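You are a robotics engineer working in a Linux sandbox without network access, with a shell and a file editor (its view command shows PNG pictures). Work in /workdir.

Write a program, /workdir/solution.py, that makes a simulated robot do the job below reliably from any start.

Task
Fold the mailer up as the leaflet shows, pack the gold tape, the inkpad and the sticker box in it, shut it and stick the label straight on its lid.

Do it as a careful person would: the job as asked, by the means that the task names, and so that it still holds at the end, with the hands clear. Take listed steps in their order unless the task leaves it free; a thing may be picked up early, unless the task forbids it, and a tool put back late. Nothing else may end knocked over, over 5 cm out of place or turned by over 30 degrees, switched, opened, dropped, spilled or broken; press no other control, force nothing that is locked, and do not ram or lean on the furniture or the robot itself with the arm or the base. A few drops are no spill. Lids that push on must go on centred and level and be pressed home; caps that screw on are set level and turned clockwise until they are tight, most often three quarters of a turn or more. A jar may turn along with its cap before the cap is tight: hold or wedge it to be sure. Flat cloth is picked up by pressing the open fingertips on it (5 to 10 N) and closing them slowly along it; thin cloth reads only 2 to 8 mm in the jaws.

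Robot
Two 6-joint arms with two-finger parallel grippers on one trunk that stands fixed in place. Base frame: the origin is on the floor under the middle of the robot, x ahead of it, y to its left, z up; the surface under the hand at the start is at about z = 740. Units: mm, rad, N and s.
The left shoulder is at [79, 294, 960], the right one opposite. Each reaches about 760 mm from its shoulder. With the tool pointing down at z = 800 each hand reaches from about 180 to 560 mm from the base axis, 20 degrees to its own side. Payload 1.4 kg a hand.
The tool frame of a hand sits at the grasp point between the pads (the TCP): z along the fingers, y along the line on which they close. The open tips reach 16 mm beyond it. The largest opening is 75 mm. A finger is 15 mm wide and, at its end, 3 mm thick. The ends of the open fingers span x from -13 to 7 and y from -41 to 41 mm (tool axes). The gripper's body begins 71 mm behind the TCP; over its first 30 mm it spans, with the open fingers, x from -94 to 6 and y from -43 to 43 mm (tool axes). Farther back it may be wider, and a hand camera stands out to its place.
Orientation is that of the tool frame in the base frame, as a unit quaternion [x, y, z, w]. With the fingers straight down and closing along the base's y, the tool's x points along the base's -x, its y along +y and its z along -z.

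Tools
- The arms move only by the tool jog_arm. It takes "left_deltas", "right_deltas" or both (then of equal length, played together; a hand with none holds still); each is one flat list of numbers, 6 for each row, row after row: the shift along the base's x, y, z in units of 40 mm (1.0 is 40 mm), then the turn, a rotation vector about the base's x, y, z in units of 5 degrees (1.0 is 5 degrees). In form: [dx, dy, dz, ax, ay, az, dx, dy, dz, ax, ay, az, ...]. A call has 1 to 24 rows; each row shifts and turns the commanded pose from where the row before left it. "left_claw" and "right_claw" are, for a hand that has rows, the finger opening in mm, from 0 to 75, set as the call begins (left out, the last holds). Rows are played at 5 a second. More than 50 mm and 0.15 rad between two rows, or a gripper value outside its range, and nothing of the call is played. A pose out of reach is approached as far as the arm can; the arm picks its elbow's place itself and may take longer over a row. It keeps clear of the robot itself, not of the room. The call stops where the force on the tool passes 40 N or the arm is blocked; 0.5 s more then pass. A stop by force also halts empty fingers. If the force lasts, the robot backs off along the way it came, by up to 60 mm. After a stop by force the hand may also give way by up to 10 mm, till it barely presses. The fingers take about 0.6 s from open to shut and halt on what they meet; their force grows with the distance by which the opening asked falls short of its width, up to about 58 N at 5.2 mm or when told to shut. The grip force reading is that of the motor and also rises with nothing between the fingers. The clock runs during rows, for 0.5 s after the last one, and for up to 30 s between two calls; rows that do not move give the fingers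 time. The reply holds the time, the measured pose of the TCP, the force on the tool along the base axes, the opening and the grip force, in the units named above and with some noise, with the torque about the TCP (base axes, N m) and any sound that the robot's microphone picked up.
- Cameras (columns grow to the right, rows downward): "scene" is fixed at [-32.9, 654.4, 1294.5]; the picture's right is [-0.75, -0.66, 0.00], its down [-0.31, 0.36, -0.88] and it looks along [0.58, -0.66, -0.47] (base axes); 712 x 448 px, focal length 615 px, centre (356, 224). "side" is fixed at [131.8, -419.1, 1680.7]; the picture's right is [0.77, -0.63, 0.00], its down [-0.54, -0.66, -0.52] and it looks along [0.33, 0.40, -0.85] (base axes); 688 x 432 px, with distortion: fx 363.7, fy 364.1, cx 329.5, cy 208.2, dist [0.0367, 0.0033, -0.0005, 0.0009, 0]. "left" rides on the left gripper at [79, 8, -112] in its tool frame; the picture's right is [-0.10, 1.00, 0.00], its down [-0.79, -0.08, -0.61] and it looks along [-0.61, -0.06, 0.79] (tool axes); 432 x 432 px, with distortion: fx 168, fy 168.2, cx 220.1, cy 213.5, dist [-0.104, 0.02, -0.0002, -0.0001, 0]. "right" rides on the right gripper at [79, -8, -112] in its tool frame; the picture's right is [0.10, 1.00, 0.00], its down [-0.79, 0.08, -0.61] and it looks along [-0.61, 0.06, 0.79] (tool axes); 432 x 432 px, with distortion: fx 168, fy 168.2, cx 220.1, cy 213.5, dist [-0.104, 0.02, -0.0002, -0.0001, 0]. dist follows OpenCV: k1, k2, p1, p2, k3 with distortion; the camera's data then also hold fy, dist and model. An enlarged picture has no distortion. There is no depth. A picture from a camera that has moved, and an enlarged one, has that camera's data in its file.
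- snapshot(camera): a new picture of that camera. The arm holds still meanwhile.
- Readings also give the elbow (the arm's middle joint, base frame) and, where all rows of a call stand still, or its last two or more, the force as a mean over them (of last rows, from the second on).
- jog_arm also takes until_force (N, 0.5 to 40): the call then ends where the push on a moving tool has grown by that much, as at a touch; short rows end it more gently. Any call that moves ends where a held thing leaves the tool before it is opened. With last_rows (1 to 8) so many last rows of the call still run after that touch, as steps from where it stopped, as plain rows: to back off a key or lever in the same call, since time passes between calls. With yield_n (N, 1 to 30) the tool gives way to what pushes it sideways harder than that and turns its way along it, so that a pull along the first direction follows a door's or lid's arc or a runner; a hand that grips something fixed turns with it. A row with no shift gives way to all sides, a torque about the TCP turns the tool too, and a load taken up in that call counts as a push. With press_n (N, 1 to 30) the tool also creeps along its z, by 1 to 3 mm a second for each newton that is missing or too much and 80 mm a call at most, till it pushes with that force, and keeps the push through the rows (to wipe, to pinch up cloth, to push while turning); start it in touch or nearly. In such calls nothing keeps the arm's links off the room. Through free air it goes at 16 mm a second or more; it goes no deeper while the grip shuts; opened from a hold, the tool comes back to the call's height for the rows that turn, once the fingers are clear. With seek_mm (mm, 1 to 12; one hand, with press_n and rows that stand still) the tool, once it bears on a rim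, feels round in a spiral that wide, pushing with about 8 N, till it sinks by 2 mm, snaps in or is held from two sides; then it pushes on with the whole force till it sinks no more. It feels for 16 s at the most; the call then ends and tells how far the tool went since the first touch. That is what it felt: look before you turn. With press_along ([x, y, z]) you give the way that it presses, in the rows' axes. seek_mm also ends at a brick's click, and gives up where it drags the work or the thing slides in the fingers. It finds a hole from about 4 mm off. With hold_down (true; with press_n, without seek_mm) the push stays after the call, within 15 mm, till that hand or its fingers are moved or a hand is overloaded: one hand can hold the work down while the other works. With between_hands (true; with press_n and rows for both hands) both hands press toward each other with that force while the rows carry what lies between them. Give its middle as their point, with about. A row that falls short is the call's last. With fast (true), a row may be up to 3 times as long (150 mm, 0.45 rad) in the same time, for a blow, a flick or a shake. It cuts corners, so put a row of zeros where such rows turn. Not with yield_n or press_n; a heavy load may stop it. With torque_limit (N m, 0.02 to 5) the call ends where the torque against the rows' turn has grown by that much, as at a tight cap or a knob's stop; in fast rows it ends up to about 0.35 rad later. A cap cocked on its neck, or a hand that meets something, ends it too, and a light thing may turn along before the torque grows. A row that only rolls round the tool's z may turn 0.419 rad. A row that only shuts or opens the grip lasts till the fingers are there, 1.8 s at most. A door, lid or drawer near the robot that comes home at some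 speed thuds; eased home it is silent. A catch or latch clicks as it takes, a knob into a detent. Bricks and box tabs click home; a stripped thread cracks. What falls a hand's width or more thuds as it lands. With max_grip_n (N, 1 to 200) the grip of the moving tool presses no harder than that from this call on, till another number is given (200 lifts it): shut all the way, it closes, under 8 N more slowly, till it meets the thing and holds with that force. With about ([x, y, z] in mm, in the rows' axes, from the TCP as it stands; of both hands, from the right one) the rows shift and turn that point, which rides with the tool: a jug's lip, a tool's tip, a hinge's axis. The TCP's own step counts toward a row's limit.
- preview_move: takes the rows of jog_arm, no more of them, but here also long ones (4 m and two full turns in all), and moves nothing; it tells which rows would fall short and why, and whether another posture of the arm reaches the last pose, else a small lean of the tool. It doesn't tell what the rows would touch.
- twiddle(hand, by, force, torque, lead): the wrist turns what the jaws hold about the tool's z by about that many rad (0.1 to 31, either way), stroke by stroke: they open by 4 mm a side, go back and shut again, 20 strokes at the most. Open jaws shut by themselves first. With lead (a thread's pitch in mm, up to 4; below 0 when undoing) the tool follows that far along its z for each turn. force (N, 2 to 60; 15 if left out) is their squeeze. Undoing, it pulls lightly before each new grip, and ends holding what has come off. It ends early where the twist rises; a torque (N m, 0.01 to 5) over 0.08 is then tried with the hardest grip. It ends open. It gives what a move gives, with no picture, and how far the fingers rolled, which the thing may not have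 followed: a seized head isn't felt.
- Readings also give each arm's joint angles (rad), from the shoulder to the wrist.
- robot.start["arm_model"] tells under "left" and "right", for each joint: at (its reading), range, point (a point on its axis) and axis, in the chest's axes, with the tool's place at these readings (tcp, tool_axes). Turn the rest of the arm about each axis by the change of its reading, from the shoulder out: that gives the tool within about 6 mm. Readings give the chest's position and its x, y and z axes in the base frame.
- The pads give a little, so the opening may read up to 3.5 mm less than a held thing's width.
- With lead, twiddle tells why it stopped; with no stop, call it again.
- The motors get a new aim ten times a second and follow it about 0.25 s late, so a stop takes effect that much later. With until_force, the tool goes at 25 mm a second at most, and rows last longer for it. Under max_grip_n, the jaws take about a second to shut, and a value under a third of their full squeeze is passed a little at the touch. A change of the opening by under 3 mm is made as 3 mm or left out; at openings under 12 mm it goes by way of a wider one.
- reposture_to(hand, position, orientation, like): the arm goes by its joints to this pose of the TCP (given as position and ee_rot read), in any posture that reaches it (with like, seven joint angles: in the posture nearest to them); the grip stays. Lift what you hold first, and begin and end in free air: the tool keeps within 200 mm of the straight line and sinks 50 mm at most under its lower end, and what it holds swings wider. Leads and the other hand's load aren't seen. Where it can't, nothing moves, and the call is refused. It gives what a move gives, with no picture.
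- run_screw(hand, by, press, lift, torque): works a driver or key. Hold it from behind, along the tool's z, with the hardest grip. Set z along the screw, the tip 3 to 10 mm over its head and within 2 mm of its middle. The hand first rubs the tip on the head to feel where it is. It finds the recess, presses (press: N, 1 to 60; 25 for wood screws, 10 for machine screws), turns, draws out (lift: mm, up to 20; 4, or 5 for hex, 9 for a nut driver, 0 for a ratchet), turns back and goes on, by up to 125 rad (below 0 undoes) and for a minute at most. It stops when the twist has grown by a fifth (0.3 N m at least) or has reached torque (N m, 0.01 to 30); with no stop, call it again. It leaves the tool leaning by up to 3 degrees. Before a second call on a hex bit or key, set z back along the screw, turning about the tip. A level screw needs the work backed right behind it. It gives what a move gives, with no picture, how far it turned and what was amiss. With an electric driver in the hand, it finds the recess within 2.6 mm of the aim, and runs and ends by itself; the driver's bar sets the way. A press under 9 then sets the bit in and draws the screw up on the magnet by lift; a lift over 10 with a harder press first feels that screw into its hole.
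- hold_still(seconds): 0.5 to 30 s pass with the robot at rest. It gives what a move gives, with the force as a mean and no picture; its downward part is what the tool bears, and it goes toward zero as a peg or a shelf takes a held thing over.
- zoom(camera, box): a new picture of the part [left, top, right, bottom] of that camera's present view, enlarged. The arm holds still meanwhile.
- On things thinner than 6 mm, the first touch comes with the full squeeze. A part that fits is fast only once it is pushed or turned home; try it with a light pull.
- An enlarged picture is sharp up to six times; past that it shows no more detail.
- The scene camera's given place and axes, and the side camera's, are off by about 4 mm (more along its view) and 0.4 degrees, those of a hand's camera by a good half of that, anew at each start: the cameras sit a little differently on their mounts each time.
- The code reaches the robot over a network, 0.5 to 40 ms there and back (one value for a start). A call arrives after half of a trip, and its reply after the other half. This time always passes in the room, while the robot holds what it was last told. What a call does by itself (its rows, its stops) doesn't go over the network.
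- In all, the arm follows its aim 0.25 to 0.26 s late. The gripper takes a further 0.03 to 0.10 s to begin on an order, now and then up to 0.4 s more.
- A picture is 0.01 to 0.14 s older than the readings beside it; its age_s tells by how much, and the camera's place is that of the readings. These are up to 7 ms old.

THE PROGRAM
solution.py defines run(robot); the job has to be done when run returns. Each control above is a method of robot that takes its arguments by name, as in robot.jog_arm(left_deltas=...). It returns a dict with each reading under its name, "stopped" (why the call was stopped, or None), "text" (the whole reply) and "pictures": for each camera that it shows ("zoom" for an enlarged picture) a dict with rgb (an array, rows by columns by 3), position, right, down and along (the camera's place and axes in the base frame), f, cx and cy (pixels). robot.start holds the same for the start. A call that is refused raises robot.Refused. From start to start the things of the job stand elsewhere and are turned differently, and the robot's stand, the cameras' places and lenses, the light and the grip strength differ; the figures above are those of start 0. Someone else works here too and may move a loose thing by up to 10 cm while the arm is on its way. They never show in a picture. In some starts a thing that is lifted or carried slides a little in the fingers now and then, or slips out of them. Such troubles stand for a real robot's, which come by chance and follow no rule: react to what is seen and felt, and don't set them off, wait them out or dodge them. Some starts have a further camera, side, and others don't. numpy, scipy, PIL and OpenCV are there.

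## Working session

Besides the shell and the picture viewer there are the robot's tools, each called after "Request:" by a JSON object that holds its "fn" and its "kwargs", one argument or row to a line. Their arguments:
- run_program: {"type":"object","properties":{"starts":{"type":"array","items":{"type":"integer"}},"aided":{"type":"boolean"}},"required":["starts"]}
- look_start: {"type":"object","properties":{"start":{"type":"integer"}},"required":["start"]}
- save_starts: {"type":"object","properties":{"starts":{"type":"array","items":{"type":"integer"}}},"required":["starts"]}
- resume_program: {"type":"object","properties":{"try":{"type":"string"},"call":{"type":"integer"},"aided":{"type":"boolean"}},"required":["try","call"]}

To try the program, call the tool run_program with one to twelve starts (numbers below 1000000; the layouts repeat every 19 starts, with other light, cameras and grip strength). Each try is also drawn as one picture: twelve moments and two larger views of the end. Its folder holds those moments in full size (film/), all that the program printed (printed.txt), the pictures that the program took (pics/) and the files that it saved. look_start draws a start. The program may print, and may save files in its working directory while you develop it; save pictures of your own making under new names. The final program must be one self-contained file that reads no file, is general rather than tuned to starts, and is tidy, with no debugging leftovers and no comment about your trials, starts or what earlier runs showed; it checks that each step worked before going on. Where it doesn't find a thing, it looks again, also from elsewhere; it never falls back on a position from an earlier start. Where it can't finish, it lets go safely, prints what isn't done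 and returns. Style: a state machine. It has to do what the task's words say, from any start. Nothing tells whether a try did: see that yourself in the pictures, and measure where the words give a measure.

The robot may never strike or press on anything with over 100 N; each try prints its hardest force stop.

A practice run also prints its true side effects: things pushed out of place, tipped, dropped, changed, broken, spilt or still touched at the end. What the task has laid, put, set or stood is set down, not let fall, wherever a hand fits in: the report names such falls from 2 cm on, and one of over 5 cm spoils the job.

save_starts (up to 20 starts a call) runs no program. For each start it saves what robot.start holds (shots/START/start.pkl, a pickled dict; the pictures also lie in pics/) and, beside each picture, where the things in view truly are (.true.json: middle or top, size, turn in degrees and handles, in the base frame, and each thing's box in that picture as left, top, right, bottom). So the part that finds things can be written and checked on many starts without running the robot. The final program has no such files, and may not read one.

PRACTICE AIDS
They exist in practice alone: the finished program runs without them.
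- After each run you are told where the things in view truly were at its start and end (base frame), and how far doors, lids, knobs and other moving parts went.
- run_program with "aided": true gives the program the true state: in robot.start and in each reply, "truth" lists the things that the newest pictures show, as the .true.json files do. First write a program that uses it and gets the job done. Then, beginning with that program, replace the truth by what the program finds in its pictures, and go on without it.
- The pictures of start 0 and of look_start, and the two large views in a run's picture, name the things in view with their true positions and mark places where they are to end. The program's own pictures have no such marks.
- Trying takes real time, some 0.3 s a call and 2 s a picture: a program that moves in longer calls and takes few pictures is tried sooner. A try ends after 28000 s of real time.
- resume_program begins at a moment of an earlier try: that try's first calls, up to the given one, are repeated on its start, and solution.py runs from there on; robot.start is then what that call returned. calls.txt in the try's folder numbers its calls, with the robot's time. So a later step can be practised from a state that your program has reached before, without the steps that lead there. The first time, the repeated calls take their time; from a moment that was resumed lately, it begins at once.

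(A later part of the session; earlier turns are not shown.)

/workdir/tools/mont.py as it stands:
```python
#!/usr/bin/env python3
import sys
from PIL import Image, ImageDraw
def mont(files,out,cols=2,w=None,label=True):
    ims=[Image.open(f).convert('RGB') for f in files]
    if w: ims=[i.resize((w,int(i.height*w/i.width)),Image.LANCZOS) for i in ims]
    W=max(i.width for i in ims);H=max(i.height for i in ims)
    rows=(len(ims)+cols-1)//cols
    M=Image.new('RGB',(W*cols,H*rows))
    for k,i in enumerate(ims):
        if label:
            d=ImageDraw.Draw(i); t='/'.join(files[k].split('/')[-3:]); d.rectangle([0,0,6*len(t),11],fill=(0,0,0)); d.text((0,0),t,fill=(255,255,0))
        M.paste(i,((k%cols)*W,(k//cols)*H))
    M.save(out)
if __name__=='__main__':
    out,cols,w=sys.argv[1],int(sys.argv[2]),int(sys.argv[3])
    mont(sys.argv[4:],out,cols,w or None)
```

View /tmp/m3.png

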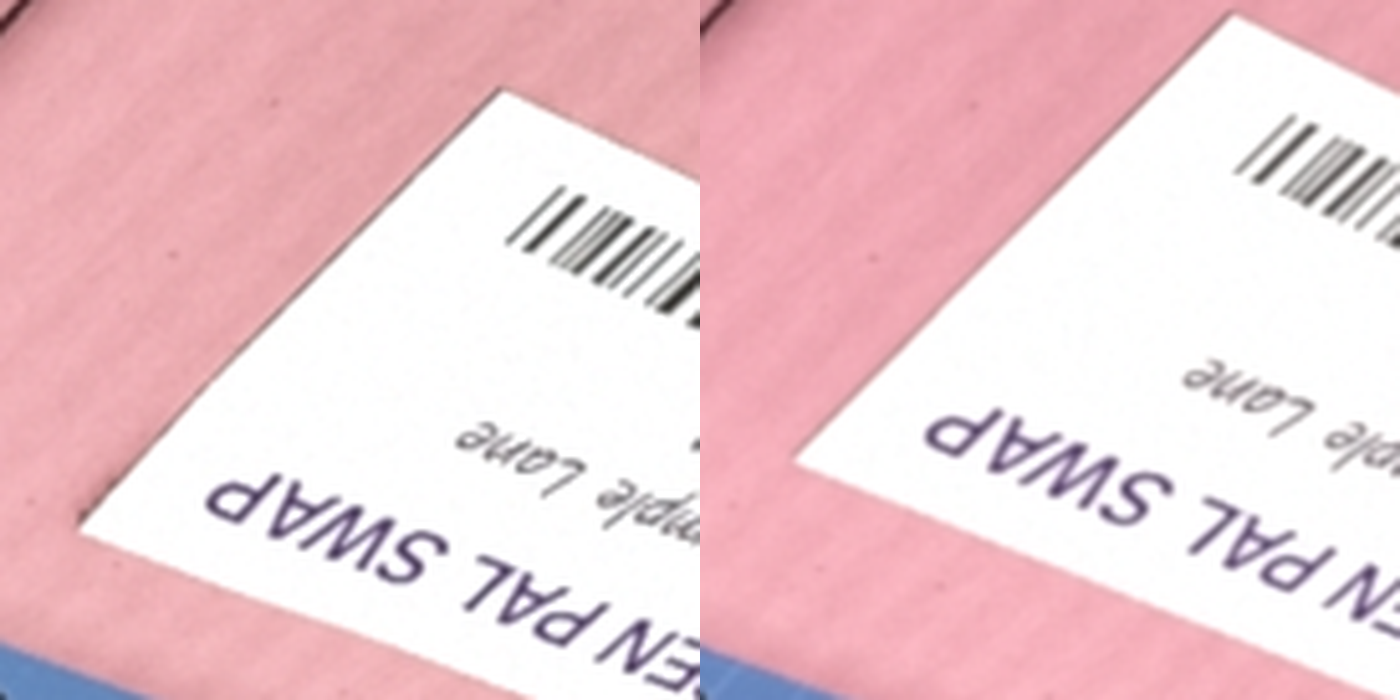

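View /tmp/m4.png

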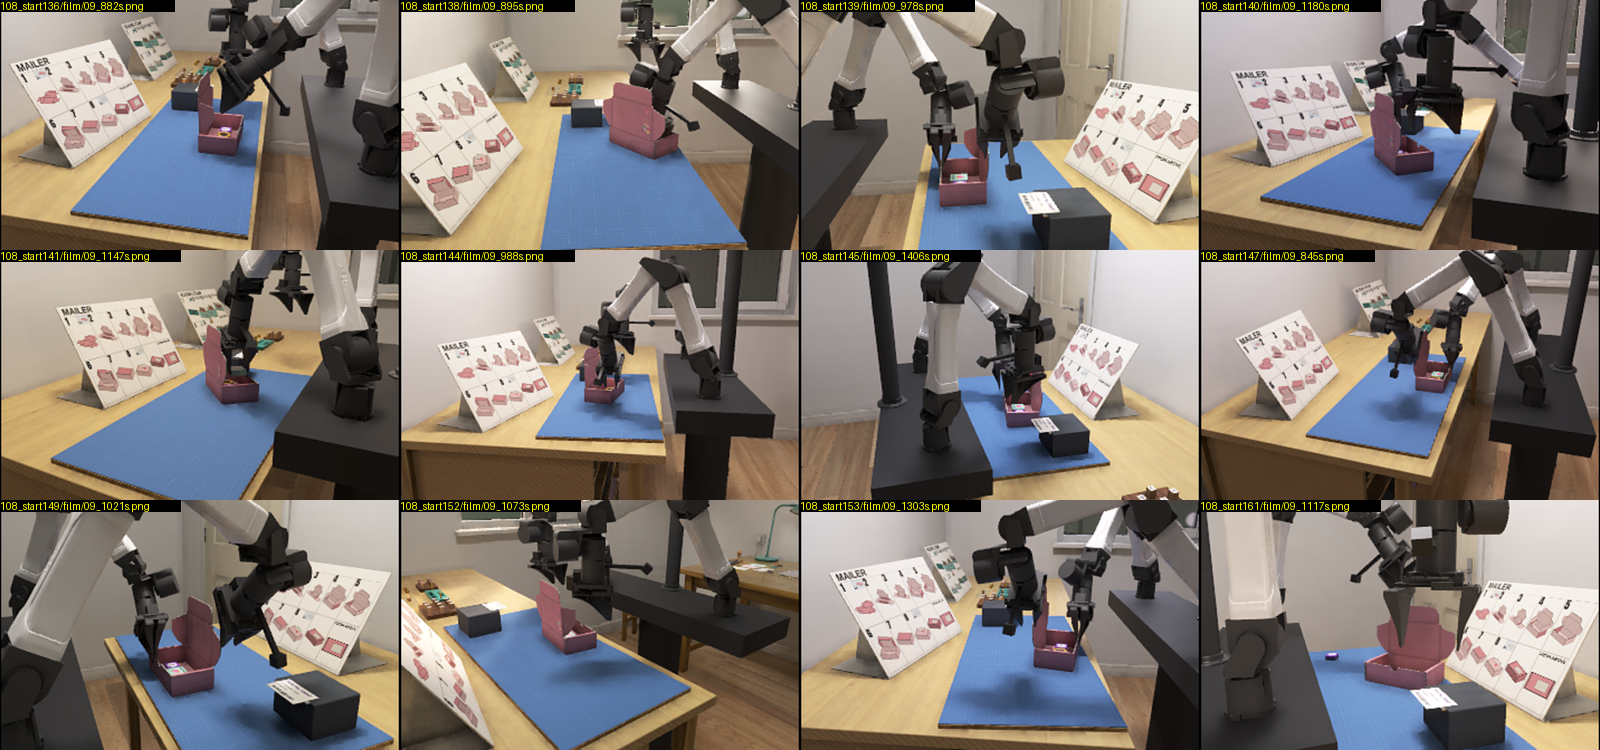

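```bash
cd /workdir && sed -n 2750,2840p solution.py; awk '$2>1080 && $2<1260' runs/108_start140/calls.txt | grep -n "snapshot\|zoom" | head -40; ls runs/108_start140/pics/*.png | wc -l; ls runs/108_start140/pics/*_zoom.png | awk -F/ '{print $4}' | tr '\n' ' ' | tail -c 900
```

```text
# ---------------------------------------------------------------- the state machine

State = namedtuple("State", "action following fallback creases", defaults=((),))
TRIES = 4


class Job(Finishing):
    """Goes from state to state. After trouble it lets go, looks again and takes up the work at a fallback state."""

    def states(self):
        """For each state: what it does, which comes next, which after trouble, and the creases that it bends."""
        left, right = self.rig.arms
        return {"survey": State(self.survey, "arrange", "survey"),
                "arrange": State(self.arrange, "raise walls", "arrange"),
                "raise walls": State(self.raise_walls, "front wall", "arrange", ["front", "back"]),
                "front wall": State(self.set_front, "back wall", "front wall", ["front"]),
                "back wall": State(self.set_back, "left ears", "back wall", ["back"]),
                "left ears": State(partial(self.fold_ears, left), "left wall", "left ears", ears_of(left)),
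                "left wall": State(partial(self.roll, left), "left tab", "left ears", strip_of(left)),
                "left tab": State(partial(self.latch, left), "left seat", "left ears", strip_of(left)),
                "left seat": State(partial(self.seat, left), "right ears", "left seat"),
                "right ears": State(partial(self.fold_ears, right), "right wall", "right ears", ears_of(right)),
                "right wall": State(partial(self.roll, right), "right tab", "right ears", strip_of(right)),
                "right tab": State(partial(self.latch, right), "right seat", "right ears", strip_of(right)),
                "right seat": State(partial(self.seat, right), "find goods", "right seat"),
                "find goods": State(partial(self.seek, left, GOODS), "turn box", "find goods"),
                "turn box": State(self.turn_box, "first good", "find goods"),
                "first good": State(self.pack, "second good", "first good"),
                "second good": State(self.pack, "third good", "second good"),
                "third good": State(self.pack, "left wing", "third good"),
                "left wing": State(partial(self.fold_wing, left), "right wing", "left wing", ["left wing"]),
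                "right wing": State(partial(self.fold_wing, right), "place box", "right wing", ["right wing"]),
                "place box": State(partial(self.make_room, self.plan_ending, -2), "flap", "place box"),
                "flap": State(self.twist_flap, "lid", "place box", ["flap"]),
                "lid": State(self.shut, "peel label", "left wing", ["flap", "lid"]),
                "peel label": State(self.peel_label, "lay label", "peel label"),
                "lay label": State(self.lay_label, "smooth label", "lay label"),
                "smooth label": State(self.smooth_label, "done", "smooth label")}

    def recover(self, creases):
        """Lets go of the card, takes both hands aside and looks at the mailer anew."""
        for arm in self.rig.arms:
            with suppress(Trouble):
                self.rig.press(arm, np.zeros(3), rows=2)
                if not arm.cargo:
                    self.rig.grip(arm, max(arm.width + 12, 30) if arm.width < 50 else arm.claw, max_grip_n=200)
                self.rig.withdraw(arm, 35, 5, 60)
        self.mailer.expect("back", self.mailer.angle("back") + self.mailer.angle("floor"), 5)
        self.mailer.expect("floor", 0, 0.5)
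        if "feeder" in self.room.blocks:
            for arm in self.rig.arms:
                with suppress(Trouble):
                    self.stand_by(arm)
            for name in creases:                                # they have sprung back, or were left half bent
                self.mailer.expect(name, 0.6 * self.mailer.angle(name) + 5, 22)
            self.look(*self.rig.arms, slid=15)

    def give_up(self, undone):
        """Puts back what a hand still carries and tells what is left to do."""
        for arm in self.rig.arms:
            if arm.cargo:
                with suppress(Exception):
                    self.room.travel(arm, self.way_back[0].frame)
                    self.rig.move(arm, *(key.frame for key in self.way_back), speed=40)
                    arm.cargo = []
                    self.ungrip(arm, arm.width + 20, 60)
        print("Not done: " + ", ".join(undone))

    def work(self, name="survey"):
        states = self.states()
        while name != "done":
            state, self.room.wary = states[name], 4 * self.failures[name]
            try:
                state.action()
                name = state.following
            except Exception as trouble:
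                print("%s: %s" % (name, trouble))
                with suppress(Exception):
                    self.recover(state.creases)
                self.failures[name] += 1
                if self.failures[name] == TRIES:
                    return self.give_up(list(states)[list(states).index(name):])
                name = state.fallback


def run(robot):
    Job(robot).work()
5:503 1087.1 s zoom
8:506 1096.0 s zoom
17:515 1117.0 s zoom
18:516 1117.1 s snapshot
25:523 1127.4 s zoom
28:526 1135.0 s zoom
37:535 1155.5 s zoom
38:536 1155.5 s snapshot
44:542 1164.8 s zoom
56:554 1196.1 s zoom
57:555 1196.1 s snapshot
58:556 1196.1 s snapshot
75:573 1230.6 s zoom
76:574 1230.6 s snapshot
77:575 1230.6 s snapshot
78:576 1231.7 s zoom
88:586 1255.9 s zoom
89:587 1255.9 s snapshot
90:588 1255.9 s snapshot
203
ng 180_zoom.png 190_zoom.png 196_zoom.png 201_zoom.png 213_zoom.png 217_zoom.png 218_zoom.png 233_zoom.png 237_zoom.png 238_zoom.png 243_zoom.png 253_zoom.png 256_zoom.png 257_zoom.png 260_zoom.png 286_zoom.png 288_zoom.png 305_zoom.png 317_zoom.png 325_zoom.png 335_zoom.png 369_zoom.png 372_zoom.png 385_zoom.png 395_zoom.png 406_zoom.png 416_zoom.png 421_zoom.png 430_zoom.png 465_zoom.png 468_zoom.png 474_zoom.png 486_zoom.png 497_zoom.png 509_zoom.png 514_zoom.png 526_zoom.png 531_zoom.png 540_zoom.png 548_zoom.png 551_zoom.png 561_zoom.png 569_zoom.png 572_zoom.png 581_zoom.png 588_zoom.png 601_zoom.png 620_zoom.png 623_zoom.png 634_zoom.png 653_zoom.png 656_zoom.png 659_zoom.png 665_zoom.png 679_zoom.png 683_zoom.png 694_zoom.png 700_zoom.png 716_zoom.png 719_zoom.png 737_zoom.png 740_zoom.png 741_zoom.png 747_zoom.png 754_zoom.png 761_zoom.png 766_zoom.png 769_zoom.png 770_zoom.png 
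```

```bash
cd /workdir/runs/108_start140/pics && python3 /workdir/tools/mont.py /tmp/m5.png 4 380 572_zoom.png 581_zoom.png 588_zoom.png 601_zoom.png 620_zoom.png 623_zoom.png 634_zoom.png 653_zoom.png
```

```text
(no output)
```

View /tmp/m5.png

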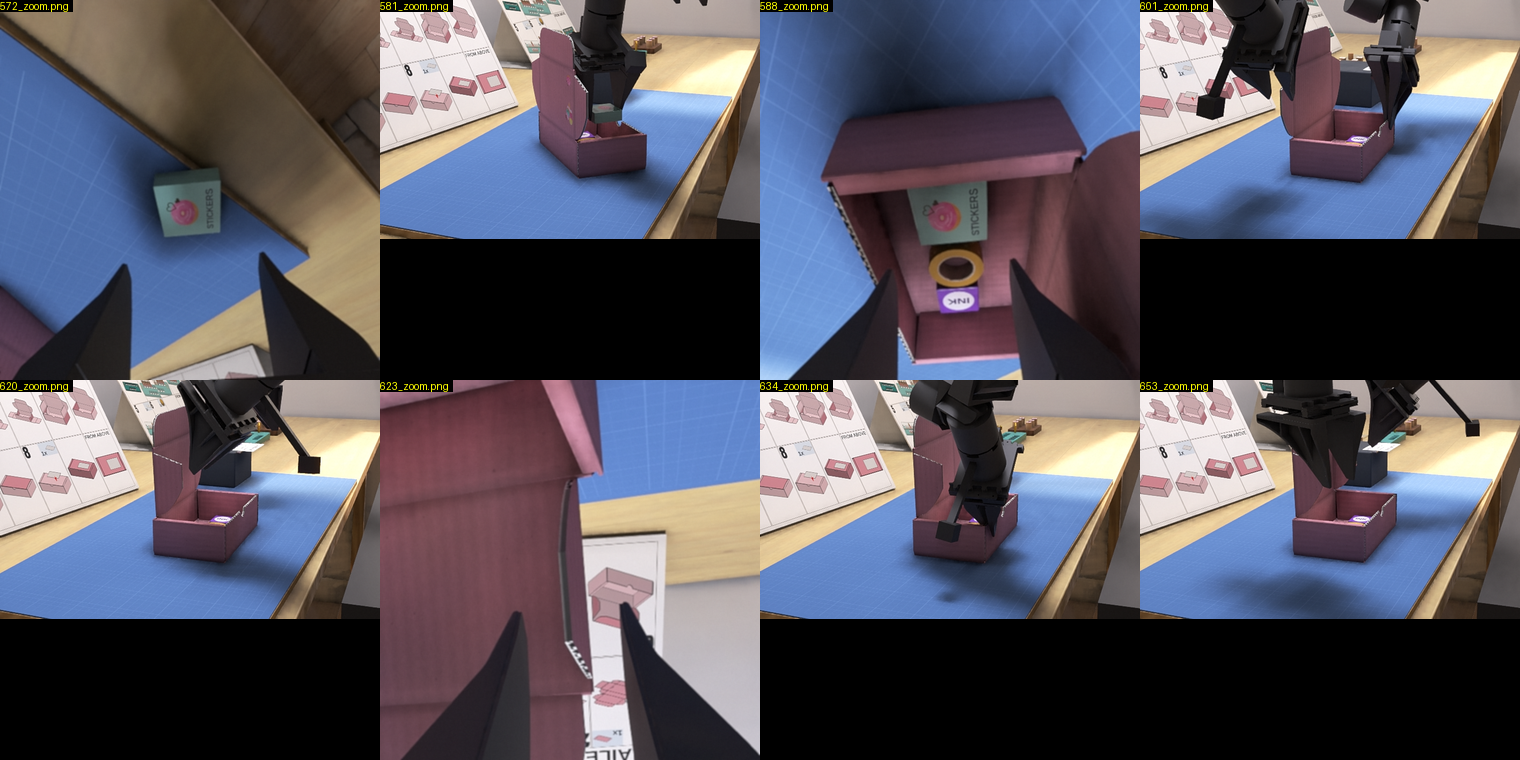

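Request:
{"fn": "run_program", "kwargs": {
  "starts": [173,175,181,184,186,188,189]
}}

```text
start 173: the program ran to its end; ended at 1476 s after 736 calls; force stops 0; side effects: none; picture: runs/109_start173/film.png
truly, at the start (base frame, mm): mailer middle [472.0, 6.0, 753.0], turned 121.0 degrees; gold tape middle [533.0, 352.0, 760.0], turned 144.0 degrees; mailer inside top [469.0, 4.0, 755.0], turned 121.0 degrees; inkpad middle [352.0, 238.0, 760.0], turned 103.0 degrees; sticker box middle [523.0, 244.0, 760.0], turned 145.0 degrees; label middle [426.0, -300.0, 827.0], turned -91.0 degrees; mailer tuck flap middle [280.0, -108.0, 753.0], turned to -0.0 degrees (shut 90.0, open 0.0); mailer lid middle [341.0, -72.0, 753.0], turned to -0.0 degrees (shut 90.0, open 0.0); mailer right lid wing middle [291.0, 12.0, 753.0], turned to 0.0 degrees (shut 90.0, open 0.0); mailer left lid wing middle [391.0, -156.0, 753.0], turned to 0.0 degrees (shut 90.0, open 0.0); mailer back wall middle [406.0, -33.0, 753.0], turned to -0.0 degrees (shut 90.0, open 0.0); blue project board middle [398.0, -10.0, 746.0], turned -91.0 degrees; mailer right back ear middle [351.0, 62.0, 753.0], turned to 0.0 degrees (shut 90.0, open 0.0); mailer left back ear middle [464.0, -127.0, 753.0], turned to 0.0 degrees (shut 90.0, open 0.0); mailer right outer wall middle [413.0, 106.0, 753.0], turned to 0.0 degrees (shut 90.0, open 0.0); mailer right wall top middle [398.0, 131.0, 753.0], turned to -0.0 degrees (shut 90.0, open 0.0)
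truly, at the end (base frame, mm): mailer middle [403.0, 20.0, 753.0], turned -92.0 degrees; gold tape middle [401.0, -28.0, 763.0], turned 61.0 degrees; mailer inside top [407.0, 20.0, 755.0], turned -92.0 degrees; inkpad middle [403.0, 15.0, 763.0], turned 88.0 degrees; sticker box middle [401.0, 62.0, 763.0], turned 88.0 degrees; label middle [401.0, 20.0, 804.0], turned -91.0 degrees; mailer right wall top middle [399.0, -67.0, 805.0], turned to 88.2 degrees (shut 90.0, open 0.0); mailer left wall top middle [406.0, 108.0, 804.0], turned to 92.0 degrees (shut 90.0, open 0.0); mailer right front ear middle [369.0, -66.0, 778.0], turned to 89.4 degrees (shut 90.0, open 0.0); mailer right outer wall middle [399.0, -71.0, 779.0], turned to 89.4 degrees (shut 90.0, open 0.0); mailer left front ear middle [377.0, 109.0, 778.0], turned to 89.4 degrees (shut 90.0, open 0.0); mailer left outer wall middle [406.0, 111.0, 779.0], turned to 89.5 degrees (shut 90.0, open 0.0); mailer right inner wall middle [399.0, -64.0, 780.0], turned to 91.0 degrees (shut 90.0, open 0.0); mailer right lid wing middle [400.0, -60.0, 784.0], turned to 88.8 degrees (shut 90.0, open 0.0); mailer left lid wing middle [406.0, 100.0, 784.0], turned to 88.7 degrees (shut 90.0, open 0.0); mailer left inner wall middle [406.0, 104.0, 780.0], turned to 87.2 degrees (shut 90.0, open 0.0)
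truly, parts that move: mailer tuck flap turns from 90 (shut) to 0 (open) degrees: -0 at the start, -0 to 129.2 on the way, 88.1 at the end; mailer lid turns from 90 (shut) to 0 (open) degrees: -0 at the start, -5.4 to 91.5 on the way, 91.4 at the end; mailer right lid wing turns from 90 (shut) to 0 (open) degrees: 0 at the start, -2.7 to 149.9 on the way, 88.8 at the end; mailer left lid wing turns from 90 (shut) to 0 (open) degrees: 0 at the start, -3 to 148.3 on the way, 88.7 at the end; mailer back wall turns from 90 (shut) to 0 (open) degrees: -0 at the start, -0 to 148.7 on the way, 91.3 at the end; mailer right back ear turns from 90 (shut) to 0 (open) degrees: 0 at the start, -29.2 to 143.6 on the way, 89.4 at the end; mailer left back ear turns from 90 (shut) to 0 (open) degrees: 0 at the start, -22.7 to 138.1 on the way, 89.4 at the end; mailer right outer wall turns from 90 (shut) to 0 (open) degrees: 0 at the start, -0.1 to 90.5 on the way, 89.4 at the end
second good: the inkpad has slipped out of the fingers

start 175: the program ran to its end; ended at 1661 s after 866 calls; force stops 0; side effects: none; picture: runs/109_start175/film.png
truly, at the start (base frame, mm): mailer middle [262.0, -26.0, 753.0], turned -89.0 degrees; gold tape middle [516.0, 194.0, 760.0], turned 162.0 degrees; mailer inside top [266.0, -26.0, 755.0], turned -89.0 degrees; inkpad middle [422.0, 306.0, 760.0], turned -100.0 degrees; sticker box middle [480.0, 290.0, 760.0], turned 177.0 degrees; label middle [371.0, -314.0, 827.0], turned -89.0 degrees; mailer right outer wall middle [264.0, -142.0, 753.0], turned to 0.0 degrees (shut 90.0, open 0.0); mailer right front ear middle [188.0, -137.0, 753.0], turned to -0.0 degrees (shut 90.0, open 0.0); mailer right wall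 top middle [265.0, -171.0, 753.0], turned to -0.0 degrees (shut 90.0, open 0.0); mailer front wall middle [185.0, -27.0, 753.0], turned to 0.0 degrees (shut 90.0, open 0.0); mailer right back ear middle [340.0, -134.0, 753.0], turned to 0.0 degrees (shut 90.0, open 0.0); mailer back wall middle [339.0, -24.0, 753.0], turned to -0.0 degrees (shut 90.0, open 0.0); mailer right inner wall middle [265.0, -199.0, 753.0], turned to -0.0 degrees (shut 90.0, open 0.0); blue project board middle [335.0, -25.0, 746.0], turned -89.0 degrees; mailer right lid wing middle [417.0, -121.0, 753.0], turned to 0.0 degrees (shut 90.0, open 0.0); mailer lid middle [415.0, -23.0, 753.0], turned to -0.0 degrees (shut 90.0, open 0.0)
truly, at the end (base frame, mm): mailer middle [428.0, 18.0, 753.0], turned -91.0 degrees; gold tape middle [425.0, -29.0, 763.0], turned 103.0 degrees; mailer inside top [432.0, 18.0, 755.0], turned -91.0 degrees; inkpad middle [426.0, 12.0, 763.0], turned -180.0 degrees; sticker box middle [425.0, 56.0, 763.0], turned 89.0 degrees; label middle [427.0, 16.0, 804.0], turned -91.0 degrees; mailer left wall top middle [429.0, 106.0, 804.0], turned to 91.3 degrees (shut 90.0, open 0.0); mailer right wall top middle [426.0, -69.0, 804.0], turned to 91.7 degrees (shut 90.0, open 0.0); mailer left front ear middle [399.0, 106.0, 778.0], turned to 89.4 degrees (shut 90.0, open 0.0); mailer right front ear middle [397.0, -69.0, 778.0], turned to 89.4 degrees (shut 90.0, open 0.0); mailer left outer wall middle [429.0, 109.0, 779.0], turned to 89.4 degrees (shut 90.0, open 0.0); mailer right outer wall middle [426.0, -73.0, 779.0], turned to 89.4 degrees (shut 90.0, open 0.0); mailer left lid wing middle [429.0, 98.0, 784.0], turned to 88.7 degrees (shut 90.0, open 0.0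); mailer left inner wall middle [429.0, 102.0, 780.0], turned to 87.9 degrees (shut 90.0, open 0.0); mailer right inner wall middle [426.0, -65.0, 780.0], turned to 87.5 degrees (shut 90.0, open 0.0); mailer right lid wing middle [427.0, -61.0, 784.0], turned to 91.1 degrees (shut 90.0, open 0.0)
truly, parts that move: mailer right outer wall turns from 90 (shut) to 0 (open) degrees: 0 at the start, 0 to 90.5 on the way, 89.4 at the end; mailer right front ear turns from 90 (shut) to 0 (open) degrees: -0 at the start, -15.1 to 148.6 on the way, 89.4 at the end; mailer right wall top turns from 90 (shut) to 0 (open) degrees: -0 at the start, -0 to 100 on the way, 91.7 at the end; mailer front wall turns from 90 (shut) to 0 (open) degrees: 0 at the start, 0 to 141.8 on the way, 89.3 at the end; mailer right back ear turns from 90 (shut) to 0 (open) degrees: 0 at the start, -28.3 to 141.1 on the way, 89.4 at the end; mailer back wall turns from 90 (shut) to 0 (open) degrees: -0 at the start, -0 to 148.5 on the way, 91.2 at the end; mailer right inner wall turns from 90 (shut) to 0 (open) degrees: -0 at the start, -0 to 109.7 on the way, 87.5 at the end; mailer right lid wing turns from 90 (shut) to 0 (open) degrees: 0 at the start, -1.4 to 153.8 on the way, 91.1 at the end
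arrange: the blank does not come into place
front wall: the crease of the front stays at 66 degrees

start 181: the program ran to its end; ended at 1347 s after 673 calls; force stops 0; side effects: none; picture: runs/109_start181/film.png
truly, at the start (base frame, mm): mailer middle [409.0, 106.0, 753.0], turned 176.0 degrees; gold tape middle [365.0, 300.0, 760.0], turned 92.0 degrees; mailer inside top [409.0, 102.0, 755.0], turned 176.0 degrees; inkpad middle [575.0, 373.0, 760.0], turned -93.0 degrees; sticker box middle [515.0, 427.0, 760.0], turned -103.0 degrees; label middle [407.0, -240.0, 827.0], turned -92.0 degrees; mailer right lid wing middle [300.0, -39.0, 753.0], turned to 0.0 degrees (shut 90.0, open 0.0); mailer right back ear middle [294.0, 39.0, 753.0], turned to 0.0 degrees (shut 90.0, open 0.0); mailer right wall top middle [264.0, 117.0, 753.0], turned to -0.0 degrees (shut 90.0, open 0.0); mailer right outer wall middle [293.0, 115.0, 753.0], turned to 0.0 degrees (shut 90.0, open 0.0); mailer lid middle [398.0, -46.0, 753.0], turned to -0.0 degrees (shut 90.0, open 0.0); mailer right inner wall middle [236.0, 119.0, 753.0], turned to -0.0 degrees (shut 90.0, open 0.0); mailer back wall middle [403.0, 29.0, 753.0], turned to -0.0 degrees (shut 90.0, open 0.0); blue project board middle [386.0, 51.0, 746.0], turned -92.0 degrees; mailer tuck flap middle [392.0, -117.0, 753.0], turned to -0.0 degrees (shut 90.0, open 0.0); mailer right front ear middle [306.0, 190.0, 753.0], turned to -0.0 degrees (shut 90.0, open 0.0)
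truly, at the end (base frame, mm): mailer middle [434.0, 19.0, 753.0], turned -92.0 degrees; gold tape middle [432.0, -30.0, 763.0], turned 18.0 degrees; mailer inside top [438.0, 19.0, 755.0], turned -92.0 degrees; inkpad middle [432.0, 13.0, 763.0], turned 178.0 degrees; sticker box middle [433.0, 57.0, 763.0], turned 178.0 degrees; label middle [431.0, 20.0, 804.0], turned -93.0 degrees; label feeder middle [462.0, -242.0, 789.0], turned -92.0 degrees; mailer right wall top middle [431.0, -68.0, 805.0], turned to 86.1 degrees (shut 90.0, open 0.0); mailer left wall top middle [437.0, 107.0, 804.0], turned to 91.6 degrees (shut 90.0, open 0.0); mailer left front ear middle [407.0, 108.0, 778.0], turned to 89.4 degrees (shut 90.0, open 0.0); mailer right front ear middle [402.0, -67.0, 778.0], turned to 89.4 degrees (shut 90.0, open 0.0); mailer right outer wall middle [431.0, -72.0, 779.0], turned to 89.5 degrees (shut 90.0, open 0.0); mailer left outer wall middle [437.0, 110.0, 779.0], turned to 89.4 degrees (shut 90.0, open 0.0); mailer right inner wall middle [431.0, -64.0, 780.0], turned to 93.0 degrees (shut 90.0, open 0.0); mailer left lid wing middle [437.0, 99.0, 784.0], turned to 88.7 degrees (shut 90.0, open 0.0); mailer left inner wall middle [437.0, 103.0, 780.0], turned to 87.6 degrees (shut 90.0, open 0.0)
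truly, parts that move: mailer right lid wing turns from 90 (shut) to 0 (open) degrees: 0 at the start, -1.8 to 157.5 on the way, 93.4 at the end; mailer right back ear turns from 90 (shut) to 0 (open) degrees: 0 at the start, -22.9 to 144.6 on the way, 89.4 at the end; mailer right wall top turns from 90 (shut) to 0 (open) degrees: -0 at the start, -0 to 99.8 on the way, 86.1 at the end; mailer right outer wall turns from 90 (shut) to 0 (open) degrees: 0 at the start, 0 to 90.5 on the way, 89.5 at the end; mailer lid turns from 90 (shut) to 0 (open) degrees: -0 at the start, -9.7 to 91.5 on the way, 91.4 at the end; mailer right inner wall turns from 90 (shut) to 0 (open) degrees: -0 at the start, -0 to 112.1 on the way, 93 at the end; mailer back wall turns from 90 (shut) to 0 (open) degrees: -0 at the start, -0 to 146.2 on the way, 91.2 at the end; mailer tuck flap turns from 90 (shut) to 0 (open) degrees: -0 at the start, -1 to 129.8 on the way, 88.1 at the end

start 184: the program ran to its end; ended at 1257 s after 639 calls; force stops 0; side effects: none; picture: runs/109_start184/film.png
truly, at the start (base frame, mm): mailer middle [470.0, 29.0, 753.0], turned -89.0 degrees; gold tape middle [732.0, 159.0, 758.0], turned 5.0 degrees; mailer inside top [474.0, 29.0, 755.0], turned -89.0 degrees; inkpad middle [580.0, 320.0, 760.0], turned 25.0 degrees; sticker box middle [505.0, 360.0, 760.0], turned -125.0 degrees; label middle [578.0, -260.0, 827.0], turned -89.0 degrees; mailer right front ear middle [396.0, -82.0, 753.0], turned to -0.0 degrees (shut 90.0, open 0.0); mailer front wall middle [393.0, 28.0, 753.0], turned to 0.0 degrees (shut 90.0, open 0.0); mailer right outer wall middle [472.0, -88.0, 753.0], turned to 0.0 degrees (shut 90.0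, open 0.0); mailer right wall top middle [472.0, -116.0, 753.0], turned to -0.0 degrees (shut 90.0, open 0.0); mailer right inner wall middle [472.0, -144.0, 753.0], turned to -0.0 degrees (shut 90.0, open 0.0); mailer left front ear middle [393.0, 138.0, 753.0], turned to -0.0 degrees (shut 90.0, open 0.0); mailer right back ear middle [547.0, -80.0, 753.0], turned to 0.0 degrees (shut 90.0, open 0.0); mailer back wall middle [547.0, 30.0, 753.0], turned to -0.0 degrees (shut 90.0, open 0.0); mailer left outer wall middle [468.0, 145.0, 753.0], turned to 0.0 degrees (shut 90.0, open 0.0); blue project board middle [543.0, 30.0, 746.0], turned -89.0 degrees
truly, at the end (base frame, mm): mailer middle [438.0, 22.0, 753.0], turned -92.0 degrees; gold tape middle [434.0, -24.0, 763.0], turned -58.0 degrees; mailer inside top [442.0, 21.0, 755.0], turned -92.0 degrees; inkpad middle [435.0, 18.0, 763.0], turned -92.0 degrees; sticker box middle [438.0, 67.0, 763.0], turned 178.0 degrees; label middle [440.0, 20.0, 804.0], turned -92.0 degrees; mailer left wall top middle [442.0, 109.0, 805.0], turned to 89.1 degrees (shut 90.0, open 0.0); mailer right wall top middle [434.0, -66.0, 804.0], turned to 91.2 degrees (shut 90.0, open 0.0); mailer left front ear middle [412.0, 110.0, 778.0], turned to 89.4 degrees (shut 90.0, open 0.0); mailer left outer wall middle [442.0, 112.0, 779.0], turned to 89.4 degrees (shut 90.0, open 0.0); mailer right front ear middle [405.0, -65.0, 778.0], turned to 89.4 degrees (shut 90.0, open 0.0); mailer right outer wall middle [434.0, -69.0, 779.0], turned to 89.4 degrees (shut 90.0, open 0.0); mailer left inner wall middle [442.0, 105.0, 780.0], turned to 90.1 degrees (shut 90.0, open 0.0); mailer left lid wing middle [442.0, 100.0, 784.0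], turned to 93.6 degrees (shut 90.0, open 0.0); mailer right inner wall middle [435.0, -62.0, 780.0], turned to 88.0 degrees (shut 90.0, open 0.0); mailer right lid wing middle [435.0, -57.0, 784.0], turned to 91.5 degrees (shut 90.0, open 0.0)
truly, parts that move: mailer right front ear turns from 90 (shut) to 0 (open) degrees: -0 at the start, -10.9 to 148 on the way, 89.4 at the end; mailer front wall turns from 90 (shut) to 0 (open) degrees: 0 at the start, 0 to 139.8 on the way, 89.3 at the end; mailer right outer wall turns from 90 (shut) to 0 (open) degrees: 0 at the start, -0.2 to 90.5 on the way, 89.4 at the end; mailer right wall top turns from 90 (shut) to 0 (open) degrees: -0 at the start, -0 to 99.8 on the way, 91.2 at the end; mailer right inner wall turns from 90 (shut) to 0 (open) degrees: -0 at the start, -0 to 108.2 on the way, 88 at the end; mailer left front ear turns from 90 (shut) to 0 (open) degrees: -0 at the start, -10.9 to 152.4 on the way, 89.4 at the end; mailer right back ear turns from 90 (shut) to 0 (open) degrees: 0 at the start, -29.6 to 138.1 on the way, 89.4 at the end; mailer back wall turns from 90 (shut) to 0 (open) degrees: -0 at the start, -0 to 148.8 on the way, 91.2 at the end
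second good: the inkpad has slipped out of the fingers

start 186: the program ran to its end; ended at 1211 s after 603 calls; force stops 0; side effects: none; picture: runs/109_start186/film.png
truly, at the start (base frame, mm): mailer middle [318.0, 72.0, 753.0], turned -90.0 degrees; gold tape middle [471.0, 294.0, 760.0], turned 102.0 degrees; mailer inside top [322.0, 72.0, 755.0], turned -90.0 degrees; inkpad middle [396.0, 290.0, 760.0], turned -26.0 degrees; sticker box middle [547.0, 406.0, 760.0], turned -28.0 degrees; label middle [421.0, -219.0, 827.0], turned -90.0 degrees; mailer right front ear middle [242.0, -38.0, 753.0], turned to -0.0 degrees (shut 90.0, open 0.0); mailer right outer wall middle [318.0, -45.0, 753.0], turned to 0.0 degrees (shut 90.0, open 0.0); mailer front wall middle [241.0, 72.0, 753.0], turned to 0.0 degrees (shut 90.0, open 0.0); mailer right wall top middle [318.0, -74.0, 753.0], turned to -0.0 degrees (shut 90.0, open 0.0); mailer right inner wall middle [318.0, -102.0, 753.0], turned to -0.0 degrees (shut 90.0, open 0.0); mailer right back ear middle [393.0, -38.0, 753.0], turned to 0.0 degrees (shut 90.0, open 0.0); mailer back wall middle [395.0, 71.0, 753.0], turned to -0.0 degrees (shut 90.0, open 0.0); blue project board middle [391.0, 71.0, 746.0], turned -90.0 degrees; mailer left front ear middle [243.0, 182.0, 753.0], turned to -0.0 degrees (shut 90.0, open 0.0); mailer left outer wall middle [318.0, 188.0, 753.0], turned to 0.0 degrees (shut 90.0, open 0.0)
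truly, at the end (base frame, mm): mailer middle [424.0, 24.0, 753.0], turned -91.0 degrees; gold tape middle [425.0, -24.0, 763.0], turned 30.0 degrees; mailer inside top [428.0, 24.0, 755.0], turned -91.0 degrees; inkpad middle [425.0, 23.0, 763.0], turned -91.0 degrees; sticker box middle [423.0, 69.0, 763.0], turned -92.0 degrees; label middle [425.0, 24.0, 804.0], turned -91.0 degrees; mailer left wall top middle [426.0, 112.0, 805.0], turned to 89.2 degrees (shut 90.0, open 0.0); mailer right wall top middle [422.0, -64.0, 804.0], turned to 91.5 degrees (shut 90.0, open 0.0); mailer left front ear middle [396.0, 112.0, 778.0], turned to 89.4 degrees (shut 90.0, open 0.0); label feeder middle [477.0, -219.0, 789.0], turned -90.0 degrees; mailer left outer wall middle [426.0, 115.0, 779.0], turned to 89.4 degrees (shut 90.0, open 0.0); mailer right front ear middle [392.0, -63.0, 778.0], turned to 89.4 degrees (shut 90.0, open 0.0); mailer left inner wall middle [426.0, 108.0, 780.0], turned to 90.0 degrees (shut 90.0, open 0.0); mailer left lid wing middle [426.0, 104.0, 784.0], turned to 88.8 degrees (shut 90.0, open 0.0); mailer right outer wall middle [421.0, -67.0, 779.0], turned to 89.4 degrees (shut 90.0, open 0.0); mailer right inner wall middle [422.0, -60.0, 780.0], turned to 87.7 degrees (shut 90.0, open 0.0)
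truly, parts that move: mailer right front ear turns from 90 (shut) to 0 (open) degrees: -0 at the start, -13.2 to 149.5 on the way, 89.4 at the end; mailer right outer wall turns from 90 (shut) to 0 (open) degrees: 0 at the start, 0 to 90.5 on the way, 89.4 at the end; mailer front wall turns from 90 (shut) to 0 (open) degrees: 0 at the start, 0 to 140.9 on the way, 89.2 at the end; mailer right wall top turns from 90 (shut) to 0 (open) degrees: -0 at the start, -0 to 100 on the way, 91.5 at the end; mailer right inner wall turns from 90 (shut) to 0 (open) degrees: -0 at the start, -0 to 110.1 on the way, 87.7 at the end; mailer right back ear turns from 90 (shut) to 0 (open) degrees: 0 at the start, -22 to 139.8 on the way, 89.4 at the end; mailer back wall turns from 90 (shut) to 0 (open) degrees: -0 at the start, -0 to 145.9 on the way, 91.3 at the end; mailer left front ear turns from 90 (shut) to 0 (open) degrees: -0 at the start, -13.2 to 149.9 on the way, 89.4 at the end

start 188: the program ran to its end; ended at 1354 s after 741 calls; force stops 0; side effects: none; picture: runs/109_start188/film.png
truly, at the start (base frame, mm): mailer middle [526.0, 42.0, 753.0], turned 28.0 degrees; gold tape middle [524.0, 313.0, 760.0], turned -77.0 degrees; mailer inside top [524.0, 46.0, 755.0], turned 28.0 degrees; inkpad middle [445.0, 373.0, 760.0], turned 92.0 degrees; sticker box middle [674.0, 437.0, 760.0], turned 155.0 degrees; label middle [559.0, -169.0, 827.0], turned -88.0 degrees; letter b peg middle [628.0, -463.0, 764.0], turned -180.0 degrees; letter o peg middle [628.0, -505.0, 764.0], turned -90.0 degrees; mailer tuck flap middle [420.0, 239.0, 753.0], turned to -0.0 degrees (shut 90.0, open 0.0); letter m peg middle [628.0, -547.0, 764.0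], turned -90.0 degrees; mailer left front ear middle [465.0, -77.0, 753.0], turned to -0.0 degrees (shut 90.0, open 0.0); mailer left inner wall middle [373.0, -40.0, 753.0], turned to -0.0 degrees (shut 90.0, open 0.0); letter e peg middle [670.0, -442.0, 764.0], turned 0.0 degrees; label feeder middle [614.0, -167.0, 789.0], turned -88.0 degrees; letter v peg middle [670.0, -484.0, 764.0], turned 0.0 degrees; mailer left wall top middle [398.0, -27.0, 753.0], turned to -0.0 degrees (shut 90.0, open 0.0)
truly, at the end (base frame, mm): mailer middle [400.0, 21.0, 753.0], turned -95.0 degrees; gold tape middle [399.0, 26.0, 763.0], turned -144.0 degrees; mailer inside top [404.0, 21.0, 755.0], turned -95.0 degrees; inkpad middle [402.0, 69.0, 763.0], turned -5.0 degrees; sticker box middle [394.0, -22.0, 763.0], turned 86.0 degrees; label middle [402.0, 22.0, 804.0], turned -95.0 degrees; mailer right wall top middle [393.0, -66.0, 805.0], turned to 89.8 degrees (shut 90.0, open 0.0); mailer left wall top middle [407.0, 109.0, 804.0], turned to 93.1 degrees (shut 90.0, open 0.0); mailer right front ear middle [364.0, -64.0, 778.0], turned to 89.4 degrees (shut 90.0, open 0.0); mailer left front ear middle [378.0, 111.0, 778.0], turned to 89.4 degrees (shut 90.0, open 0.0); mailer right outer wall middle [393.0, -69.0, 779.0], turned to 89.4 degrees (shut 90.0, open 0.0); mailer left outer wall middle [407.0, 112.0, 779.0], turned to 89.5 degrees (shut 90.0, open 0.0); mailer right inner wall middle [393.0, -62.0, 780.0], turned to 89.4 degrees (shut 90.0, open 0.0); mailer right lid wing middle [394.0, -58.0, 784.0], turned to 89.3 degrees (shut 90.0, open 0.0); mailer left inner wall middle [407.0, 105.0, 779.0], turned to 86.1 degrees (shut 90.0, open 0.0); mailer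 left lid wing middle [407.0, 100.0, 784.0], turned to 91.0 degrees (shut 90.0, open 0.0)
truly, parts that move: mailer tuck flap turns from 90 (shut) to 0 (open) degrees: -0 at the start, -0.6 to 139.6 on the way, 88.1 at the end; mailer left front ear turns from 90 (shut) to 0 (open) degrees: -0 at the start, -20.4 to 150.7 on the way, 89.4 at the end; mailer left inner wall turns from 90 (shut) to 0 (open) degrees: -0 at the start, -0 to 109.9 on the way, 86.1 at the end; mailer left wall top turns from 90 (shut) to 0 (open) degrees: -0 at the start, -0 to 98.9 on the way, 93.1 at the end; mailer lid turns from 90 (shut) to 0 (open) degrees: -0 at the start, -9.4 to 91.4 on the way, 91.4 at the end; mailer left lid wing turns from 90 (shut) to 0 (open) degrees: 0 at the start, -0.4 to 153.6 on the way, 91 at the end; mailer back wall turns from 90 (shut) to 0 (open) degrees: -0 at the start, -0 to 146.3 on the way, 91.2 at the end; mailer right lid wing turns from 90 (shut) to 0 (open) degrees: 0 at the start, -1 to 151 on the way, 89.3 at the end

start 189: the program ran to its end; ended at 1247 s after 648 calls; force stops 0; side effects: none; picture: runs/109_start189/film.png
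truly, at the start (base frame, mm): mailer middle [431.0, 55.0, 753.0], turned -104.0 degrees; gold tape middle [674.0, 172.0, 760.0], turned 73.0 degrees; mailer inside top [435.0, 54.0, 755.0], turned -104.0 degrees; inkpad middle [563.0, 386.0, 760.0], turned 44.0 degrees; sticker box middle [668.0, 253.0, 760.0], turned 131.0 degrees; label middle [524.0, -233.0, 827.0], turned -90.0 degrees; mailer right front ear middle [331.0, -32.0, 753.0], turned to -0.0 degrees (shut 90.0, open 0.0); mailer left front ear middle [385.0, 180.0, 753.0], turned to -0.0 degrees (shut 90.0, open 0.0); mailer left wall top middle [468.0, 196.0, 753.0], turned to -0.0 degrees (shut 90.0, open 0.0); mailer left outer wall middle [460.0, 168.0, 753.0], turned to 0.0 degrees (shut 90.0, open 0.0); mailer right outer wall middle [402.0, -58.0, 753.0], turned to 0.0 degrees (shut 90.0, open 0.0); mailer right wall top middle [395.0, -86.0, 753.0], turned to -0.0 degrees (shut 90.0, open 0.0); mailer front wall middle [357.0, 74.0, 753.0], turned to 0.0 degrees (shut 90.0, open 0.0); mailer left inner wall middle [475.0, 223.0, 753.0], turned to -0.0 degrees (shut 90.0, open 0.0); mailer right inner wall middle [388.0, -113.0, 753.0], turned to -0.0 degrees (shut 90.0, open 0.0); mailer left back ear middle [532.0, 142.0, 753.0], turned to 0.0 degrees (shut 90.0, open 0.0)
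truly, at the end (base frame, mm): mailer middle [422.0, 21.0, 753.0], turned -95.0 degrees; gold tape middle [421.0, 25.0, 763.0], turned 3.0 degrees; mailer inside top [426.0, 21.0, 755.0], turned -95.0 degrees; inkpad middle [419.0, 69.0, 763.0], turned -95.0 degrees; sticker box middle [416.0, -24.0, 763.0], turned -4.0 degrees; label middle [427.0, 24.0, 804.0], turned -94.0 degrees; mailer right wall top middle [415.0, -67.0, 804.0], turned to 92.4 degrees (shut 90.0, open 0.0); mailer left wall top middle [430.0, 108.0, 805.0], turned to 89.9 degrees (shut 90.0, open 0.0); mailer right front ear middle [385.0, -64.0, 778.0], turned to 89.4 degrees (shut 90.0, open 0.0); mailer left front ear middle [400.0, 111.0, 778.0], turned to 89.4 degrees (shut 90.0, open 0.0); mailer right outer wall middle [415.0, -70.0, 779.0], turned to 89.5 degrees (shut 90.0, open 0.0); mailer left outer wall middle [430.0, 112.0, 779.0], turned to 89.4 degrees (shut 90.0, open 0.0); mailer right inner wall middle [415.0, -63.0, 780.0], turned to 86.7 degrees (shut 90.0, open 0.0); mailer right lid wing middle [416.0, -58.0, 784.0], turned to 91.9 degrees (shut 90.0, open 0.0); mailer left inner wall middle [429.0, 104.0, 780.0], turned to 89.3 degrees (shut 90.0, open 0.0); mailer left lid wing middle [430.0, 100.0, 784.0], turned to 89.0 degrees (shut 90.0, open 0.0)
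truly, parts that move: mailer right front ear turns from 90 (shut) to 0 (open) degrees: -0 at the start, -18 to 149.9 on the way, 89.4 at the end; mailer left front ear turns from 90 (shut) to 0 (open) degrees: -0 at the start, -18 to 148.7 on the way, 89.4 at the end; mailer left wall top turns from 90 (shut) to 0 (open) degrees: -0 at the start, -0 to 99.1 on the way, 89.9 at the end; mailer left outer wall turns from 90 (shut) to 0 (open) degrees: 0 at the start, 0 to 90.5 on the way, 89.4 at the end; mailer right outer wall turns from 90 (shut) to 0 (open) degrees: 0 at the start, 0 to 90.5 on the way, 89.5 at the end; mailer right wall top turns from 90 (shut) to 0 (open) degrees: -0 at the start, -0 to 100 on the way, 92.4 at the end; mailer front wall turns from 90 (shut) to 0 (open) degrees: 0 at the start, 0 to 142.6 on the way, 89.2 at the end; mailer left inner wall turns from 90 (shut) to 0 (open) degrees: -0 at the start, -0 to 110.2 on the way, 89.3 at the end
third good: the inkpad has slipped out of the fingers
third good: the inkpad has slipped out of the fingers
```

```bash
cd /workdir && files=""; for d in runs/109_start*; do f=$(ls $d/pics/*_zoom.png | tail -1); files="$files $f"; done; python3 tools/mont.py /tmp/m.png 4 400 $files; python3 tools/mont.py /tmp/m6.png 4 400 runs/109_start*/film/11_*.png; md5sum solution.py runs/109_start173/solution.py runs/108_start136/solution.py; for d in runs/108_start* runs/109_start*; do echo "== $d"; cat $d/printed.txt; done; python3 tools/lint.py solution.py 2>&1 | tail -3; grep -n "open(\|truth\|pickle\|imwrite\|\.save(" solution.py | head
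```

```text
bc20e1414bd2d166f3a74735ed056d62  solution.py
bc20e1414bd2d166f3a74735ed056d62  runs/109_start173/solution.py
bc20e1414bd2d166f3a74735ed056d62  runs/108_start136/solution.py
== runs/108_start136
== runs/108_start138
third good: the inkpad has slipped out of the fingers
== runs/108_start139
== runs/108_start140
raise walls: the right hand has no clear way
raise walls: the right hand has no room for this
raise walls: the card is not in the jaws
== runs/108_start141
raise walls: the card's edge slips off the finger
right seat: a move was out of reach
first good: the gold tape has slipped out of the fingers
== runs/108_start144
== runs/108_start145
raise walls: the right hand has no room for this
raise walls: the right hand has no room for this
lid: the finger has slipped on the flap
== runs/108_start147
== runs/108_start149
== runs/108_start152
right wing: the card is not in the jaws
== runs/108_start153
front wall: the crease of the front stays at 12 degrees
third good: the sticker box has slipped out of the fingers
third good: the sticker box has slipped out of the fingers
lid: the finger has slipped on the flap
== runs/108_start161
arrange: the blank does not come into place
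== runs/109_start173
second good: the inkpad has slipped out of the fingers
== runs/109_start175
arrange: the blank does not come into place
front wall: the crease of the front stays at 66 degrees
== runs/109_start181
== runs/109_start184
second good: the inkpad has slipped out of the fingers
== runs/109_start186
== runs/109_start188
== runs/109_start189
third good: the inkpad has slipped out of the fingers
third good: the inkpad has slipped out of the fingers
unused attrs []
self attrs never set []
long lines []
```

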